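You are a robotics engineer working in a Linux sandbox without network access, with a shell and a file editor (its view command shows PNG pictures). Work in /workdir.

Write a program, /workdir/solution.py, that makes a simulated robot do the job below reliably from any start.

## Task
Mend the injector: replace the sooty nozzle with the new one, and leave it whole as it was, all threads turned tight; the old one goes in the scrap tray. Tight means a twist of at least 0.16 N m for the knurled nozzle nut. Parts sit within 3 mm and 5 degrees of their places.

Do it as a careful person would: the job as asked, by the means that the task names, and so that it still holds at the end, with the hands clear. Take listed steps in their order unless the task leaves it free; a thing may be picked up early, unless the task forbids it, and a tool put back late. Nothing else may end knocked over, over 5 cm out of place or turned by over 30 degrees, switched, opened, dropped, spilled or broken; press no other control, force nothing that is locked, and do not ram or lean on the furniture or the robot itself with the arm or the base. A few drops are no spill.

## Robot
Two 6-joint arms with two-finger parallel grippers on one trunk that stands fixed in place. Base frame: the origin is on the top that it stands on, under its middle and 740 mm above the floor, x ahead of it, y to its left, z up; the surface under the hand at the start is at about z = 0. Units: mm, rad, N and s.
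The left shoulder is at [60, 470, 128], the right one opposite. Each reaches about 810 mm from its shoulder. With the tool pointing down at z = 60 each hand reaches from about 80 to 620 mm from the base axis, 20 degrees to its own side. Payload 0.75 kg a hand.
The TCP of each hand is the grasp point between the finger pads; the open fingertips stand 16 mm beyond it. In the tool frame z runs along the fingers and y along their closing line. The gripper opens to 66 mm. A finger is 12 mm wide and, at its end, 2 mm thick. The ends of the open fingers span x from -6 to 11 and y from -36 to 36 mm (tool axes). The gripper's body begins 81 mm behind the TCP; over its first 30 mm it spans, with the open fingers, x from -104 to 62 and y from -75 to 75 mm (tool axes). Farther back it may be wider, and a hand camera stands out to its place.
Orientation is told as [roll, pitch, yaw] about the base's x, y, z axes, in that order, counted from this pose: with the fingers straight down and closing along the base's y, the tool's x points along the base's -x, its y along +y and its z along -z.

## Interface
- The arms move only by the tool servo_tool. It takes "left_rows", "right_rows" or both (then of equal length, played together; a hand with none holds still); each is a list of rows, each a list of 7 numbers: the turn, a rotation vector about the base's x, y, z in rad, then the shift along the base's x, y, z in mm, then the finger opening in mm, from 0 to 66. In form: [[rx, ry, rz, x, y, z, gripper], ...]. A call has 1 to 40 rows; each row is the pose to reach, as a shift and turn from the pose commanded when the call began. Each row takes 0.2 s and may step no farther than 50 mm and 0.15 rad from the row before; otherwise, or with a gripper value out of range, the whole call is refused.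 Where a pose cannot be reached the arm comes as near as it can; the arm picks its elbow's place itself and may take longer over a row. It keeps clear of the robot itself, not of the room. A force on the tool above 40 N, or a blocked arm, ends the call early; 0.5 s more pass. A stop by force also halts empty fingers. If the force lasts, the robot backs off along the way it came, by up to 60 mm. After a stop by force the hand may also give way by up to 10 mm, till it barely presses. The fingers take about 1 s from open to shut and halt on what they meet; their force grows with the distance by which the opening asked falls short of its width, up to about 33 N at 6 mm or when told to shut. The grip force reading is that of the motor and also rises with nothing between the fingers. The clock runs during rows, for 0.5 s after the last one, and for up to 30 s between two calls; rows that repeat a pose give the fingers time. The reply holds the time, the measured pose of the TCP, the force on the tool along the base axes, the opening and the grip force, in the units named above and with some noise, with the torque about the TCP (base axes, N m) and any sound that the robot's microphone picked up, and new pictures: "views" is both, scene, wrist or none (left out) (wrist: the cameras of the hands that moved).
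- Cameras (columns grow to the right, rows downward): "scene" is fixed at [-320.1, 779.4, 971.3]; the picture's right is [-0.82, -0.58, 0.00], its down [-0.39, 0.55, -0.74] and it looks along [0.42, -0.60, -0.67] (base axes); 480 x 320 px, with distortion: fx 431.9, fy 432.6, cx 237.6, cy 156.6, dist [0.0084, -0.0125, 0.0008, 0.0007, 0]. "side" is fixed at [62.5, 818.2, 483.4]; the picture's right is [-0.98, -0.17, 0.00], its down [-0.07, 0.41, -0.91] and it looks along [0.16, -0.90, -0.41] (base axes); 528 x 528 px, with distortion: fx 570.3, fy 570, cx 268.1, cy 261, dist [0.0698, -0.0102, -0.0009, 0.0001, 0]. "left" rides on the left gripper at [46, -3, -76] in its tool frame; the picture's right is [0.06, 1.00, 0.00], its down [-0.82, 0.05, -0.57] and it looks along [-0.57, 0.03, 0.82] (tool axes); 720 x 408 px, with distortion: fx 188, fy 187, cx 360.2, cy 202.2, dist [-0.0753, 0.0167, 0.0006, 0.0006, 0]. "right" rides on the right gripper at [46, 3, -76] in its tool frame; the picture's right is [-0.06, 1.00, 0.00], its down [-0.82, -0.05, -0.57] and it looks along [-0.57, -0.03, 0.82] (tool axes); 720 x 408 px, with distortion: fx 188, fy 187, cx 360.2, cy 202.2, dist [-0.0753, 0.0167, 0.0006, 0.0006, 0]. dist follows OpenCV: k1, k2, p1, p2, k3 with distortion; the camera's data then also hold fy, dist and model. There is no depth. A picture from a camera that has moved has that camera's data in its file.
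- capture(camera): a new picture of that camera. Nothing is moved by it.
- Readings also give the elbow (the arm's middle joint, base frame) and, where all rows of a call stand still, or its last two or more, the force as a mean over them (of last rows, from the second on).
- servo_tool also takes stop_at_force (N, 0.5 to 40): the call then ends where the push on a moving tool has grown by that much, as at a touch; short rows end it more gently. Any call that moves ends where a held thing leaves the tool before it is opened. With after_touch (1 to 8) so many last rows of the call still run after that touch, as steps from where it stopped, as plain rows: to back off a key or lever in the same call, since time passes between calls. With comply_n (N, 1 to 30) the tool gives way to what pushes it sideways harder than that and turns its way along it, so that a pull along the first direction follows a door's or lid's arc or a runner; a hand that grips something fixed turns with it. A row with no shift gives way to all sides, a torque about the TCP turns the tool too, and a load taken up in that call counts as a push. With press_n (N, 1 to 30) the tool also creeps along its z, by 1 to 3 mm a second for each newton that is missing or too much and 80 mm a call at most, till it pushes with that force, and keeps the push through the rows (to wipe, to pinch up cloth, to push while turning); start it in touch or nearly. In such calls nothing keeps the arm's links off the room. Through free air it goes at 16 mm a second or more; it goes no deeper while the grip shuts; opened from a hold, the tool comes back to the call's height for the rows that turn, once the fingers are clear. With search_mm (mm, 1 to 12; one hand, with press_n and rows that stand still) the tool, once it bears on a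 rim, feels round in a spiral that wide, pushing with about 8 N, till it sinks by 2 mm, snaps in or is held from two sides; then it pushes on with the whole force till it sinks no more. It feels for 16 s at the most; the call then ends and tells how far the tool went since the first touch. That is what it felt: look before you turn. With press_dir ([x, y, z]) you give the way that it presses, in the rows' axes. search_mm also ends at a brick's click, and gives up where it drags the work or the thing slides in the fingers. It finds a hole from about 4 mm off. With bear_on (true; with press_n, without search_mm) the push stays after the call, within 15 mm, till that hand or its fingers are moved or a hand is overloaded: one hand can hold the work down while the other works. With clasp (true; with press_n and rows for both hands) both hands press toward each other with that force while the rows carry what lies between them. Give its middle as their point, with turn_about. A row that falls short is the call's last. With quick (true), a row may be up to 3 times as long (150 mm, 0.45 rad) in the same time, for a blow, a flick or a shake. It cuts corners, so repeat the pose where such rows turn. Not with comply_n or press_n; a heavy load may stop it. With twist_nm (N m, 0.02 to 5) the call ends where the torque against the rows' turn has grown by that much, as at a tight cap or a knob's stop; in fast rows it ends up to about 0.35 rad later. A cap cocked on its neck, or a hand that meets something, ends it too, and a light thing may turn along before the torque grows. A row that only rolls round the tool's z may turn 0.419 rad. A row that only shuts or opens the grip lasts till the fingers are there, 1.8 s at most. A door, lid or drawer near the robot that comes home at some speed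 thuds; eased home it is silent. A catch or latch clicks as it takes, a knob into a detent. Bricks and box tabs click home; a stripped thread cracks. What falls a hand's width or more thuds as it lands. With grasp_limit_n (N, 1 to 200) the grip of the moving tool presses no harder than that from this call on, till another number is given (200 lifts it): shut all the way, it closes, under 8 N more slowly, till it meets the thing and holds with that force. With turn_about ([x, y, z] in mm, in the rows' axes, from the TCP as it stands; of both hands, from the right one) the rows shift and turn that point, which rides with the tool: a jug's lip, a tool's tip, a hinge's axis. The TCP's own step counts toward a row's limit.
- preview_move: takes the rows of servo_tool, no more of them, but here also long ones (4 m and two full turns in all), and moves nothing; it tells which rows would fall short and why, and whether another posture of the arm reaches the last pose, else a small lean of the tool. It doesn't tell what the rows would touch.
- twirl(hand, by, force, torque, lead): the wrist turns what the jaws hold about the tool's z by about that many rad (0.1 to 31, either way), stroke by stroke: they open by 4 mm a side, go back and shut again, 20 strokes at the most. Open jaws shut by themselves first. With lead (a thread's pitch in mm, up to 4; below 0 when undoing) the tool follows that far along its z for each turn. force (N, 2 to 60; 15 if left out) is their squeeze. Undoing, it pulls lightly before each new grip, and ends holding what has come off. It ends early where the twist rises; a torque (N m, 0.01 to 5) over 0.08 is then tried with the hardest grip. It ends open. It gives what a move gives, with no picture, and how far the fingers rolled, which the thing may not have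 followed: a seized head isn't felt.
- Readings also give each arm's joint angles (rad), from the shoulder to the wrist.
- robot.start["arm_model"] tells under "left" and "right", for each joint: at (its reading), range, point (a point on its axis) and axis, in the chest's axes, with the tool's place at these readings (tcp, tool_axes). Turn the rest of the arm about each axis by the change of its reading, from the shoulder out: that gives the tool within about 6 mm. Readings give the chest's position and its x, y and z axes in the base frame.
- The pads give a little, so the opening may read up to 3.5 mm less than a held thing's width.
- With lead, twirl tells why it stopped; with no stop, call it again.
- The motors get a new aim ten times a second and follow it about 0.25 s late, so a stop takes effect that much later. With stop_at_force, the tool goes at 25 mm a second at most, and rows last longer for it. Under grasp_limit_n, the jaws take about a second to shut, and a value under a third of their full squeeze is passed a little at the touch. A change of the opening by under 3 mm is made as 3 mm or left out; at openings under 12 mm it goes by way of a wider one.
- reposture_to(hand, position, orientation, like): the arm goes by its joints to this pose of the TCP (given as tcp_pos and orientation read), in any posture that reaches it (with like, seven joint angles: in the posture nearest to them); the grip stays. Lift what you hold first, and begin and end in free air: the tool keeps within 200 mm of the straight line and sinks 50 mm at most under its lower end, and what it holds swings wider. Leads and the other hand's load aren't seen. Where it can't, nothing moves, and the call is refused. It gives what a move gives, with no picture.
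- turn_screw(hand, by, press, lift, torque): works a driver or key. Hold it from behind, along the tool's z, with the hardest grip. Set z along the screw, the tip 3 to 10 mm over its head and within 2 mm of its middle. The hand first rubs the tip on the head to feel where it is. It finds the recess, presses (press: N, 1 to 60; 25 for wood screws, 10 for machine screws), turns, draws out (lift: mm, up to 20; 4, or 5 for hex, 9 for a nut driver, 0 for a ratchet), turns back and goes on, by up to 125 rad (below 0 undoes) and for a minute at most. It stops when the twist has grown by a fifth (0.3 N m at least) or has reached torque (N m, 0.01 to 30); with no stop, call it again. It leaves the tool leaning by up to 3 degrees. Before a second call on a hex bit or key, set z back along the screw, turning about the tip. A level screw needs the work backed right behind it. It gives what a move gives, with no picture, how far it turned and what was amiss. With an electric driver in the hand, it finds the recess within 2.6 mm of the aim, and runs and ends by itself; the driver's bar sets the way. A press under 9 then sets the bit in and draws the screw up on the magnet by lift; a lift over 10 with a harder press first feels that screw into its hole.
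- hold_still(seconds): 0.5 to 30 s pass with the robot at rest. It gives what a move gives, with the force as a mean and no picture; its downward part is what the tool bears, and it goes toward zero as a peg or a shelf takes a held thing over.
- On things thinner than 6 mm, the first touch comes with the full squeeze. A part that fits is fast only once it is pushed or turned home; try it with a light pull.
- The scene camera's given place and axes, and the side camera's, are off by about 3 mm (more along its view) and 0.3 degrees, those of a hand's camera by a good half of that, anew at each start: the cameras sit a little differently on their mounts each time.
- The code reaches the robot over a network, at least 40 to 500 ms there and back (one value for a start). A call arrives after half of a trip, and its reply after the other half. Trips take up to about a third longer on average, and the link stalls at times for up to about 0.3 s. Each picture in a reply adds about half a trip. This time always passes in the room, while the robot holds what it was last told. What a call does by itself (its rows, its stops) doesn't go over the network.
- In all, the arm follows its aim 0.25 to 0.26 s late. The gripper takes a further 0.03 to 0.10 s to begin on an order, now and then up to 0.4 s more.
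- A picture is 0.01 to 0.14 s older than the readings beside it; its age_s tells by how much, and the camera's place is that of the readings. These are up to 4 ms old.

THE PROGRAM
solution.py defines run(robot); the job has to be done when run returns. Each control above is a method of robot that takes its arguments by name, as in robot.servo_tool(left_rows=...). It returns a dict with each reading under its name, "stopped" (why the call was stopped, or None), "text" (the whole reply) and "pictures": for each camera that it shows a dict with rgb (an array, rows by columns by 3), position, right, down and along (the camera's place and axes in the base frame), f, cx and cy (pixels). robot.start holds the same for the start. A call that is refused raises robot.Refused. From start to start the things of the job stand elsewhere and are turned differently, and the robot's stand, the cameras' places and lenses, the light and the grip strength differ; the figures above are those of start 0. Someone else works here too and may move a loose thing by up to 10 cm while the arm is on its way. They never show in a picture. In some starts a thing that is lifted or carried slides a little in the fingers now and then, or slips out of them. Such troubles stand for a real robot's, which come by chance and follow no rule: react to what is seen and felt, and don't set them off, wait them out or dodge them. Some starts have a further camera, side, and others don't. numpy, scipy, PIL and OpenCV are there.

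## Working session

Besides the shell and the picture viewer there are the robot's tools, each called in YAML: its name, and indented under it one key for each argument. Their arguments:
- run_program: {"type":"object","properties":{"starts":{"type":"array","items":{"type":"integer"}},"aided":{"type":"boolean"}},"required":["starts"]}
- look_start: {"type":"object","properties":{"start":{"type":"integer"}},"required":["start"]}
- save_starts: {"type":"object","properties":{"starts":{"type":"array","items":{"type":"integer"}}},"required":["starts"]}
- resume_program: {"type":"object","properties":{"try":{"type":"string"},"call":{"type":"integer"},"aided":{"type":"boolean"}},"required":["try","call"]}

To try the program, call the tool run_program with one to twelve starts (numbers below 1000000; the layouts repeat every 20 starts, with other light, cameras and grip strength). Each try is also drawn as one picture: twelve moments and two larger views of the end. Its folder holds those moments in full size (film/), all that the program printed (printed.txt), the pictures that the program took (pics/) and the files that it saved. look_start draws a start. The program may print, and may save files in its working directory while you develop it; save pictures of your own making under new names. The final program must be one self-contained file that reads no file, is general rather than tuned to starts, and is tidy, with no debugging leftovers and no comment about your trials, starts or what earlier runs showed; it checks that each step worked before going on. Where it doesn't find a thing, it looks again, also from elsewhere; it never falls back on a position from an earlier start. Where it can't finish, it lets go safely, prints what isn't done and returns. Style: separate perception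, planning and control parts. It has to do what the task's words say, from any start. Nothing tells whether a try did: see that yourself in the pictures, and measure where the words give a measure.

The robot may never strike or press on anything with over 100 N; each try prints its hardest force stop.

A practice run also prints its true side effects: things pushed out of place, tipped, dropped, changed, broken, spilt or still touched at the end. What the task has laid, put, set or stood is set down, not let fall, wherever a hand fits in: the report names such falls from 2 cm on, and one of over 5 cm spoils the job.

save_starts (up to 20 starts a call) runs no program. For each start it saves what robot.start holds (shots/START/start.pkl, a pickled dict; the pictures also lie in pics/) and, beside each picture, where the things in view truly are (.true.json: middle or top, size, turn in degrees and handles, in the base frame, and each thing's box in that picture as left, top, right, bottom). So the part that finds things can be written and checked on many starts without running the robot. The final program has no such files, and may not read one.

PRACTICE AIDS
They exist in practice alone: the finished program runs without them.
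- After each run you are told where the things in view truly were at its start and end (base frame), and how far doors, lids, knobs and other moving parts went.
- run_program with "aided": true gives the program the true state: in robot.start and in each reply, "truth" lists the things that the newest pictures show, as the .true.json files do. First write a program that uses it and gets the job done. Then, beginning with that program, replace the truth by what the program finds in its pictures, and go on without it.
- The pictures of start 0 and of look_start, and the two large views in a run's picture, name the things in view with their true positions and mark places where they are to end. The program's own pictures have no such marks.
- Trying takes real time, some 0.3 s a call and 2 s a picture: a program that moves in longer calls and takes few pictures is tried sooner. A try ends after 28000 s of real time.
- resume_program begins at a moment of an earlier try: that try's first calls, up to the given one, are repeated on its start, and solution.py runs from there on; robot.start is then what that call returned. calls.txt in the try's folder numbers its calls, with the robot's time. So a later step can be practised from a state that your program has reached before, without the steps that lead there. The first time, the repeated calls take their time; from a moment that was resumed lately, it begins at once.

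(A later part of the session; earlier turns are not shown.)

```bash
        self.find_tray(itertools.chain([above + around], self.rounds(arm, bench.vise.p)))
        for view in above + around:
            view.blockers = bench.blockers()
        bench.bare, bench.covered = chart_table(above + around[:1])
        self.find(bench.new, itertools.chain([above[1:] + around], self.rounds(arm, bench.vise.p)))

    def find_tray(self, rounds):
        for views in rounds:
            for view in views:
                view.blockers = self.bench.blockers(but=TRAY)
            fits = list(filter(None, map(find_tray, views)))
            if fits:
                self.bench.tray = stood(max(fits, key=lambda fit: fit.merit).pose)
                return
        raise Trouble("the scrap tray was not found")

    def follow_tray(self, view):
        """Bring the tray's pose up to date from this view. Returns how far it has moved."""
        before = self.bench.tray
        view.blockers = self.bench.blockers(but=TRAY)
        fit = fit_tray(view, before, 4)
        if fit is None:
            self.find_tray([[view] + self.room_views()])
        else:
            self.bench.tray = stood(fit.pose)
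        return np.linalg.norm(self.bench.tray.p - before.p)

    def hover(self, part, pose):
        """A close view of the place of this pose, or None if no hand gets there."""
        plan = plan_hover(self.arms, self.bench, part, pose)
        if plan is None:
            return None
        arm, target = plan
        self.call(arm)
        arm.travel(target, self.bench.room(), OPEN)
        return self.look(arm)

    def find(self, part, rounds):
        """Search the table for the part, and make sure of it from close by."""
        bench, tried = self.bench, []
        for views in rounds:
            for sighting in sight_part(views, part, bench.covered, bench.floor)[:4]:
                point = part.middle(sighting.pose)
                point[2] = bench.floor(point)
                if sum(np.linalg.norm(point - other) < 15 for other in tried) < 2:
                    tried.append(point)
                    view = self.hover(part, part.resting(point))
                    part.pose = view and identify(view, part, point)
                    if part.pose is not None:
                        return
        raise Trouble(f"the {part.name} was not found")

    def spot(self, view, part, shift):
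        """Find the part close to where it is thought to be. Lost is raised if it is not there."""
        view.blockers = self.bench.blockers(but=part.model)
        fit = search(view, part.model, part.pose, part.doubt(part.pose, shift, 0.02 * shift))
        if fit.support < 0.38:
            raise Lost(part, "is not in its place")
        part.pose = settled(part, fit.pose)

    def visit(self, part):
        view = self.hover(part, part.pose)
        if view is not None:
            self.spot(view, part, 1.5)

    def recover(self, part):
        """Find a lost part: back on the injector if it was lost there, or else on the table."""
        bench, last, part.pose = self.bench, part.pose, None
        if np.linalg.norm((last.p - bench.vise.p)[:2]) < 15:
            part.pose = bench.seat(part)
            try:
                return self.visit(part)
            except Lost:
                part.pose = None
        working = next(arm for arm in self.arms if arm not in self.parked)
        self.find(part, self.rounds(working, last.p))
E
python3 - <<'E'
p='/workdir/src/40_survey.py'; s=open(p).read()
s+='''

def settled(part, pose):
    """The pose with the part's axis exactly upright or level, whichever is nearer."""
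    axis = unit(pose.axis * ([0, 0, 1] if abs(pose.axis[2]) > 0.7 else [1, 1, 0]))
    return Pose(turn_between(UP, axis), part.middle(pose) - axis * part.height / 2)


def identify(view, part, point):
    """The pose in which a close view shows the part at about this point of the floor, or None."""
    pose = settled(part, fit_resting(view, part, point, 6, 2).pose)
    fit = search(view, part.model, pose, part.doubt(pose, 2, 0.06))
    return settled(part, fit.pose) if fit.support > 0.42 else None
'''
open(p,'w').write(s)
p='/workdir/src/30_things.py'; s=open(p).read()
s=s.replace("TRAY_SIZE = (130.0, 100.0)\n","PLATE_HEIGHT = 9.85\nTRAY_SIZE = (130.0, 100.0)\n").replace("(41.5, 57.5, 9.85), BLUE","(41.5, 57.5, PLATE_HEIGHT), BLUE")
open(p,'w').write(s)
p='/workdir/src/70_arm.py'; s=open(p).read()
s=s.replace('''class Slipped(Trouble):
    """A part is not in the fingers, or not where it was expected."""
''','''class Stuck(Trouble):
    """A part does not come off, go on or get to its place at this try."""


class Lost(Trouble):
    """A part is not in the fingers, or not where it was expected."""

    def __init__(self, part, what):
        super().__init__(f"the {part.name} {what}")
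        self.part = part
''')
s=s.replace('''            part, self.load = self.load, None
            raise Slipped(f"the {part.name} left the fingers")
''','''            part, self.load.pose, self.load = self.load, self.load_pose, None
            raise Lost(part, "is not in the fingers")
''')
old=s[s.index('    @property\n    def load_lean'):s.index('    def _leads')]
new='''    @property
    def grip_angle(self):
        """The angle between the fingers and the load's axis."""
        return float(np.arctan2(-self.hold.axis[0], -self.hold.axis[2]))

    def placing(self, goal, axes):
        """The tool's pose, with about these axes, that brings its load to the goal."""
        axes = turn_between(axes @ self.hold.axis, goal.axis) @ axes
        return Pose(axes, goal.p - axes @ self.hold.p)

'''
s=s.replace(old,new)
old=s[s.index('    def travel'):s.index('    def _miss')]
new='''    def travel(self, target, room, opening=None):
        """Go to the pose over whatever stands in the way; the fingers take the opening once they are up."""
        gap = max(self.gap, opening or 0)
        load = [] if self.load is None else [self.hold.apply(part_points(self.load))]
        points = np.concatenate([tip_points(gap), body_points(gap), *load])
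        route = plan_route(self.chain, self.chain.solve(self.pose, self.angles), target, points, room)
        if route is None:
            raise Stuck(f"the {self.hand} hand has no way to {np.round(target.p)}")
        if route[0].p[2] > self.pose.p[2] + 3:
            self.move(route[0])
        self.grip = opening or self.grip
        self.swing(route[1], 110 if load else 160)
        if route[1].p[2] > target.p[2] + 1:
            self.move(target)

'''
s=s.replace(old,new)
s=s.replace("def swing(self, target, speed=160.0):","def swing(self, target, speed):")
s=s.replace('''raise Trouble(f"the {self.hand} hand met something")''','''raise Stuck(f"the {self.hand} hand met something")''')
open(p,'w').write(s)

p='/workdir/src/80_job.py'; s=open(p).read()
old=s[s.index('class Stuck'):s.index('    def over_nut')]
new='''class Job:
    """The steps of the repair. What has to be done next follows from where the parts were last seen."""

    def __init__(self, robot):
        self.bench = Bench()
        self.crew = Crew(robot, self.bench)
        self.tight = self.inspected = False

    def steps_left(self):
        bench = self.bench
        stack = bench.stack() if bench.vise else []
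        opened = bench.vise is not None and bench.sooty not in stack
        scrapped = opened and bench.sooty.pose is not None and bench.in_tray(bench.sooty.middle(bench.sooty.pose))
        steps = [("find the things", bench.bare.any(), self.crew.survey),
                 ("take the sleeve off", opened or bench.vise and bench.sleeve not in stack,
                  lambda: self.put_aside(bench.sleeve)),
                 ("take the nut off", opened or bench.vise and bench.nut not in stack, self.take_nut_off),
                 ("put the sooty nozzle in the scrap tray", scrapped, self.scrap),
                 *((f"put the {part.name} on", opened and part in stack, lambda part=part: self.put_on(part))
                   for part in (bench.spacer, bench.new, bench.nut)),
                 ("turn the nut tight", self.tight, self.screw_nut),
                 ("put the sleeve on", opened and bench.sleeve in stack, lambda: self.put_on(bench.sleeve)),
                 ("check the work", self.inspected, self.inspect)]
        return [(name, action) for name, done, action in steps if not done]

    def work(self):
        mishap, mishaps = None, 0
        for _ in range(MOST_STEPS):
            try:
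                if mishap is not None:
                    self.put_right(mishap)
                mishap, steps = None, self.steps_left()
                if not steps:
                    return
                steps[0][1]()
            except (Lost, Stuck) as trouble:
                mishap, mishaps = trouble, mishaps + 1
                if mishaps > MOST_MISHAPS:
                    raise
        raise Trouble("the work does not get on")

    def put_right(self, mishap):
        """Empty the hands, find what is lost, and see that the injector is as it was."""
        self.empty_hands()
        if isinstance(mishap, Lost):
            self.crew.recover(mishap.part)
        for part in self.bench.stack()[-1:]:
            self.crew.visit(part)

    def empty_hands(self):
        for arm in self.crew.arms:
            if arm.load is not None:
                self.set_down(arm)
            elif arm.grip == 0:
                arm.set_grip(30)

    def set_down(self, arm):
        """Stand or lay the load on the table wherever that can be done."""
        part = arm.load
        if self.bench.on_injector(arm.load_pose):
            self.lift(arm)
        for rest in rest_sites(self.bench, part):
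            for goal in (rest.pose, *part.lying(rest.pose.p, 8)):
                if Site(self.bench, part, goal).stance(arm.chain, arm.grip_angle)[1] is not None:
                    return self.place(arm, goal)
        raise Trouble(f"there is no room for the {part.name}")

    def pick(self, arm, part, axes):
        bench, crew = self.bench, self.crew

        def grasp(rise=0.0):
            square = turn_between(axes[:, 1], axes[:, 1] - part.pose.axis * (axes[:, 1] @ part.pose.axis))
            return grasp_pose(part, part.pose, square @ axes).shifted(UP * rise)

        crew.call(arm)
        arm.travel(grasp(bench.clearing(part, part.pose)), bench.room(), part.opening)
        crew.spot(crew.look(arm), part, 4)
        arm.move(grasp(10), 50)
        crew.spot(crew.look(arm), part, 1.5)
        arm.slide(grasp(), (0, 0, PAD_Z), 6, 3)
        arm.settle(grasp())
        crew.spot(crew.look(arm), part, 1.0)
        arm.grasp(part)
        bench.whole = False
        self.lift(arm)
        crew.look(arm)

    def lift(self, arm):
        part, pose = arm.load, arm.load_pose
        clear = arm.pose.shifted(UP * self.bench.clearing(part, pose))
        if not self.bench.on_injector(pose):
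            arm.move(clear, 50)
        elif not arm.slide(clear, arm.hold.p, 9):
            self.release(arm)
            raise Stuck(f"the {part.name} does not come off")

    def release(self, arm):
        part = arm.load
        part.pose = settled(part, arm.load_pose)
        arm.let_go(part.opening)
        arm.move(arm.pose.shifted(UP * max(part.height - part.grip_height + 22, 34)), 50)

    def bring(self, arm, goal, rise):
        """Carry the load to this height over the goal. Returns the tool's axes there."""
        part = arm.load
        axes = Site(self.bench, part, goal).stance(arm.chain, arm.grip_angle, leeway=0.12)[1]
        if axes is None:
            raise Stuck(f"the {part.name} cannot be brought to its place")
        arm.travel(arm.placing(goal.shifted(UP * rise), axes), self.bench.room(but=part))
        return axes

    def place(self, arm, goal):
        bench, crew, part = self.bench, self.crew, arm.load
        fine, scrapping = bench.on_injector(goal), bench.in_tray(goal.p)
        rises = [height - goal.p[2] for height in part.stations] if fine else [32, 9]
        axes = self.bring(arm, goal, rises[0])
        for attempt in range(TRIES):
            for rise in rises:
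                arm.move(arm.placing(goal.shifted(UP * rise), axes), 30)
                view, tray = crew.look(arm), bench.tray
                if scrapping and crew.follow_tray(view) > 15:
                    return self.place(arm, goal.shifted(bench.tray.p - tray.p))
                arm.settle(arm.placing(goal.shifted(UP * rise), axes), arm.hold.p, 0.7 if fine else 2.0)
            arm.slide(arm.placing(goal.shifted(UP * -3), axes), arm.hold.p, 6, 4.5)
            crew.look(arm)
            if part.middle(arm.load_pose)[2] < part.middle(goal)[2] + (2.5 if fine else 5):
                self.release(arm)
                part.pose = part.pose.shifted(UP * (goal.p[2] - part.pose.p[2]))
                return crew.spot(crew.look(arm), part, 1.5)
            rises = rises[-1:]
        raise Stuck(f"the {part.name} does not go into its place")

    def carry(self, part, plan):
        if plan is None:
            raise Trouble(f"no hand can carry the {part.name}")
        self.pick(plan.arm, part, plan.axes)
        self.place(plan.arm, plan.goal)

    def put_aside(self, part):
        self.carry(part, plan_aside(self.crew.arms[0], self.bench, part))

    def scrap(self):
        bench, part = self.bench, self.bench.sooty
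        floor = bench.tray.apply(UP * TRAY_FLOOR)
        goals = [part.resting(floor)] + ([] if part.pose.axis[2] > 0.7 else part.lying(floor, 8))
        self.carry(part, plan_step(self.crew.arms, bench, part, goals))
        self.crew.visit(bench.spacer)

    def put_on(self, part):
        self.carry(part, plan_step(self.crew.arms, self.bench, part, [self.bench.seat(part)]))

    def inspect(self):
        self.inspected = True

'''
s=s.replace(old,new)
s=s.replace("TRIES = 6\n","TRIES = 5\nMOST_STEPS, MOST_MISHAPS = 50, 14\n")
s=s.replace('''        arm.grip = bench.nut.opening
        arm.travel(Pose(target.R, [*target.p[:2], 175]), bench.room())
''','''        arm.travel(Pose(target.R, [*target.p[:2], 175]), bench.room(), bench.nut.opening)
''')
old=s[s.index('    def take_nut_off'):s.index('    def screw_nut')]
new='''    def take_nut_off(self):
        nut = self.bench.nut
        turns = 1.0 if self.undone else THREAD_TURNS + 0.25
        if not self.loose:
            arm = self.reach_nut()
            for _ in range(int(np.ceil(2 * np.pi * turns / STROKE))):
                self.grip_nut(arm, 1)
                arm.roll(STROKE, STROKE * LEAD)
                self.follow_nut(STROKE)
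                arm.let_go(nut.width + 13)
        self.undone = True
        self.put_aside(nut)

'''
s=s.replace(old,new.replace("        if not self.loose:\n","        if True:\n"))
s=s.replace("self.tight = self.inspected = False","self.undone = self.tight = self.inspected = False")
s=s.replace('''                self.crew.spot(arm, nut, 0.5)
                return
''','''                self.crew.spot(self.crew.look(arm), nut, 0.5)
                self.tight = True
                return
''')
old=s[s.index('def run(robot)'):]
new='''def run(robot):
    job = Job(robot)
    try:
        job.work()
        print("The injector is mended.")
    except (Trouble, robot.Refused) as trouble:
        print(f"Stopped: {trouble}. Not done: " + "; ".join(name for name, _ in job.steps_left()) + ".")
    job.withdraw()
'''
s=s.replace(old,new)
open(p,'w').write(s)
p='/workdir/dev/rec.py'; s=open(p).read()
s=s.replace("_wrap(Crew,'watch_tray'","_wrap(Crew,'follow_tray'").replace("if m is TRAY: return 'tray'","if m is TRAY: return 'tray'\n    if m is TRAY_HULL: return 'hull'")
s=s.replace("who!='find_standing' and n!='fingers'","who not in('fit_resting','<genexpr>') and n!='fingers'").replace("who in('spot','true_hold')","who in('spot','true_hold','identify')")
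s=s.replace("'withdraw')","'withdraw','put_right','lift','set_down','bring')").replace("'survey','overview'","'survey','overview','hover','recover'")
s=s.replace("_wrap(Crew,'find_tray',lambda s,a,r:s.bench.tray.p)","_wrap(Crew,'find_tray',lambda s,a,r:s.bench.tray.p-_S['off'])")
s=s.replace("    if isinstance(a,(tuple,))","    if isinstance(a,Plan): return 'cost %.0f %s lean %.0f goal %s %s'%(a.cost,a.arm.hand,np.degrees(np.arcsin(-a.axes[2,0])),a.goal.p,a.goal.axis)\n    if isinstance(a,Exception): return str(a)\n    if isinstance(a,(tuple,))")
s=s.replace("        _pickle.dump(LOG,open('log.pkl','wb'));","        b=_S['job'].bench; np.savez_compressed('chart.npz',bare=b.bare,covered=b.covered); _pickle.dump(LOG,open('log.pkl','wb'));")
open(p,'w').write(s)
p='/workdir/dev/lg.py'; s=open(p).read()
s=s.replace("'tray':TRAY,","'tray':TRAY,'hull':TRAY_HULL,")
open(p,'w').write(s)
E
./mk.sh dev; cat src/*.py > /tmp/s.py; python3 dev/undef.py /tmp/s.py
cat > dev/t4.py <<'E'
from t3 import *
import time
class A_:
    def __init__(s,st,h): s.chain=Chain(st,h); s.hand=h
st=pickle.load(open('/workdir/shots/0/start.pkl','rb'))
def bench_of(r):
    L=logof(r); vs,vise=survey_views(L); n=[e for e in L if e['who']=='true_on'][3]['n'][0]
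    vs+=[View(picture(L[0]['dir']+'/pics/000_scene.png')),View(picture(files(L[0]['dir'])[n+1]))]
    b=Bench(); b.vise=vise; b.assume_whole()
    for v in vs: v.blockers=b.blockers()
    fs=[find_tray(v) for v in vs]; print(r,[(f.pose.p[:2].round(),round(f.support,2),round(f.merit)) if f else None for f in fs]); b.tray=stood(max(filter(None,fs),key=lambda f:f.merit).pose)
    for v in vs: v.blockers=b.blockers()
    b.bare,b.covered=chart_table(vs)
    return L,b,vs
if __name__=='__main__':
  ims=[]
  for r in sys.argv[1:]:
    L,b,vs=bench_of(r); t=time.time()
    for f in sight_part(vs[:4]+vs[5:],b.new,b.covered,b.floor): print('  new',b.new.middle(f.pose),f.pose.axis,round(f.support,2),f.count)
    print(time.time()-t)
    im=np.zeros((*b.bare.shape,3),np.uint8); im[b.bare]=(80,140,190); im[b.covered]=(255,255,255); ims.append(im[::-1,::-1])
    arms=[A_(st,h) for h in (('left','right') if b.vise.p[1]>0 else ('right','left'))]
    t=time.time(); p=plan_aside(arms[0],b,b.sleeve); print('aside',p.cost,p.goal.p,time.time()-t)
    b.sleeve.pose=p.goal; rng=np.random.default_rng(0); s=''
    for k in range(8):
        while True:
            q=np.r_[rng.uniform([20,-300],[420,300]),0]
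            if b.bare[cells(q)] and b.room(but=b.nut).layers[2][cells(q)]<0: break
        b.nut.pose=b.nut.resting(q,np.pi/2,rng.uniform(0,6.3)); t=time.time(); p=plan_step(arms,b,b.nut,[b.seat(b.nut)])
        s+=' | %s '%q[:2].round()+('none' if p is None else '%.0f %s %.0f %s'%(p.cost,p.arm.hand[0],np.degrees(np.arcsin(-p.axes[2,0])),'up' if p.goal.axis[2]>.5 else 'lie'))+' %.0fs'%(time.time()-t)
    print(s)
  sheet(ims,4)
E
cd dev; python3 t4.py 019_start0 019_start1 019_start2 019_start3
```

```text
2078 solution.py
undefined {}
unused ['run']
long [354, 553, 1224, 1452]
019_start0 [(array([194., 235.]), np.float64(0.61), 39), (array([195., 234.]), np.float64(0.66), 37), None, None, (array([213., 231.]), np.float64(0.6), 44), (array([217., 234.]), np.float64(0.5), 36)]
  new [323.52 -32.38  26.81] [-0. -0.  1.] 0.59 151
  new [491.91 104.13   9.6 ] [ 0.06  1.   -0.  ] 0.43 188
  new [ 440.52 -212.69    8.97] [0.13 0.99 0.  ] 0.44 181
  new [148.38 241.13   9.32] [ 0.06 -1.   -0.  ] 0.36 181
  new [146.47 366.89   8.66] [ 0.64  0.77 -0.  ] 0.4 197
  new [332.03 121.37  25.69] [-0. -0.  1.] 0.4 171
9.059083700180054
aside 2.70000000000001 [375.66 114.46   0.  ] 0.21219205856323242
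 | [ 275. -138.] 86 r -40 up 1s | [ 27. 188.] 81 l 40 up 1s | [263. 138.] 314 l -30 lie 1s | [394. 190.] 111 l 10 lie 2s | [ 363. -280.] 84 r 50 up 1s | [ 90. 218.] 89 l 40 up 1s | [140. -46.] 115 r -0 lie 2s | [ 70. 102.] 119 l -10 lie 2s
019_start1 [(array([247., 230.]), np.float64(0.73), 47), None, None, None, (array([264., 225.]), np.float64(0.65), 35), (array([264., 225.]), np.float64(0.68), 37)]
  new [202.21  -0.95  27.18] [ 0. -0.  1.] 0.56 165
  new [ 491.71 -236.93   27.66] [0. 0. 1.] 0.46 179
  new [326.51 252.5    9.18] [1.   0.08 0.  ] 0.42 148
  new [500.34 172.57   9.68] [-0.91 -0.42 -0.  ] 0.32 177
9.18954086303711
aside 10.874418604651165 [176.29  49.47   0.  ] 0.3611464500427246
 | [ 275. -138.] 83 r -40 up 1s | [ 27. 188.] 74 l 50 up 1s | [263. 138.] 251 l 40 up 1s | [394. 190.] 195 l -10 lie 2s | [ 363. -280.] 84 r 50 up 1s | [ 90. 218.] 74 l 50 up 1s | [140. -46.] 115 l 40 up 1s | [ 70. 102.] 193 l -10 lie 3s
019_start2 [(array([180., 136.]), np.float64(0.56), 26), None, (array([179., 134.]), np.float64(0.95), 44), None, (array([195., 114.]), np.float64(0.9), 82), (array([195., 115.]), np.float64(0.89), 82)]
  new [312.46 -72.    26.94] [ 0. -0.  1.] 0.78 151
  new [ 318.11 -107.83    9.67] [ 0.66 -0.75 -0.  ] 0.62 156
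  new [ 372.85 -309.81    9.06] [-0.29  0.96  0.  ] 0.54 171
  new [126.9  168.99   9.99] [-0.74 -0.67  0.  ] 0.46 86
  new [380.94 147.84   9.69] [-0.44  0.9   0.  ] 0.39 188
  new [-17.92  36.13   9.23] [ 0.31 -0.95  0.  ] 0.38 191
  new [151.75 174.55   9.3 ] [0. 1. 0.] 0.3 91
10.848153829574585
aside 3.2976744186046583 [292.77 -43.02   0.  ] 0.2302391529083252
 | [ 275. -138.] 80 r -0 lie 2s | [ 27. 188.] 141 l 40 up 1s | [237. 261.] 163 l -30 lie 5s | [ 21. 214.] 138 l 40 up 1s | [ 312. -195.] 98 r -10 lie 2s | [ 237. -120.] 92 r -0 lie 2s | [  31. -225.] 116 r -0 lie 2s | [279.  69.] 232 l 40 up 1s
019_start3 [(array([172., 105.]), np.float64(0.8), 46), None, None, None, (array([159., 113.]), np.float64(0.65), 62), (array([160., 113.]), np.float64(0.68), 61)]
  new [343.98  54.22   9.68] [ 0.4  -0.92 -0.  ] 0.56 145
  new [150.35 -83.03  26.99] [-0. -0. -1.] 0.52 107
  new [330.88 104.92   9.82] [-0.81 -0.58  0.  ] 0.54 64
  new [-13.12 -51.01   9.34] [1.   0.04 0.  ] 0.44 117
  new [460.16 207.33  10.14] [ 0.82  0.57 -0.  ] 0.42 150
  new [ 459.16 -241.      9.61] [-0.39  0.92 -0.  ] 0.37 175
  new [221.26  80.22   9.45] [ 0.95 -0.32 -0.  ] 0.37 168
  new [ 401.34 -212.21   10.43] [-0.98 -0.18 -0.  ] 0.36 185
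  new [172.93 -58.95   9.74] [-0.99  0.11 -0.  ] 0.34 185
  new [ 431.57 -158.79   10.27] [ 0.98 -0.2   0.  ] 0.31 168
11.009265422821045
aside 1.5000000000000013 [ 243.56 -174.05    0.  ] 0.30084729194641113
 | [ 275. -138.] 174 r -0 lie 3s | [ 27. 188.] 210 l 10 lie 6s | [263. 138.] 151 r 40 up 1s | [394. 190.] 262 l 10 lie 5s | [ 363. -280.] 74 r -40 up 1s | [ 90. 218.] 113 l -40 up 1s | [140. -46.] 141 r 10 lie 2s | [ 70. 102.] 339 l -10 lie 5s
```

```bash
cd /workdir; ls; ls src dev runs; wc -l src/*; cat mk.sh
```

```text
__pycache__
dev
mk.sh
pics
runs
shots
show.py
solution.py
src
start0
v
dev:
an1.py
an2.py
an3.py
an4.py
an5.py
an6.py
base.py
bundle.py
cal1.py
cal2.pkl
cal2.py
cal3.py
cal4.py
cal5.pkl
cal5.py
cal6.py
cal7.py
cal8.py
cal9.py
crop.py
e1.py
e2.py
e3.py
e4.py
e5.py
e6.py
e7.py
e8.py
e9.py
kin.py
lay.py
lg.py
lib.py
look.py
ov.py
rec.py
sv.py
t1.py
t2.py
t3.py
t4.py
undef.py
vis0.py

runs:
002_start0
003_start0
004_start13
004_start15
004_start6
005_start0
005_start15
006_start0
007_start0
008_start0
009_start0
010_start0
011_start0
012_start0
013_start0
014_start0
015_start0
016_start22
016_start24
016_start25
016_start28
016_start29
016_start31
016_start32
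016_start35
016_start36
016_start37
016_start38
016_start39
017_start0
018_start0
019_start0
019_start1
019_start2
019_start3

src:
00_head.py
10_shapes.py
20_view.py
30_things.py
40_survey.py
50_chain.py
60_plan.py
70_arm.py
75_crew.py
80_job.py
  101 src/00_head.py
  213 src/10_shapes.py
  182 src/20_view.py
  112 src/30_things.py
  178 src/40_survey.py
   68 src/50_chain.py
  276 src/60_plan.py
  389 src/70_arm.py
  199 src/75_crew.py
  261 src/80_job.py
 1979 total
#!/bin/bash
# usage: mk.sh [dev] [dev/extra.py]
if [ -n "$1" ]; then cat src/*.py dev/rec.py $2 > solution.py; else cat src/*.py > solution.py; fi
python3 -m py_compile solution.py && wc -l solution.py
```

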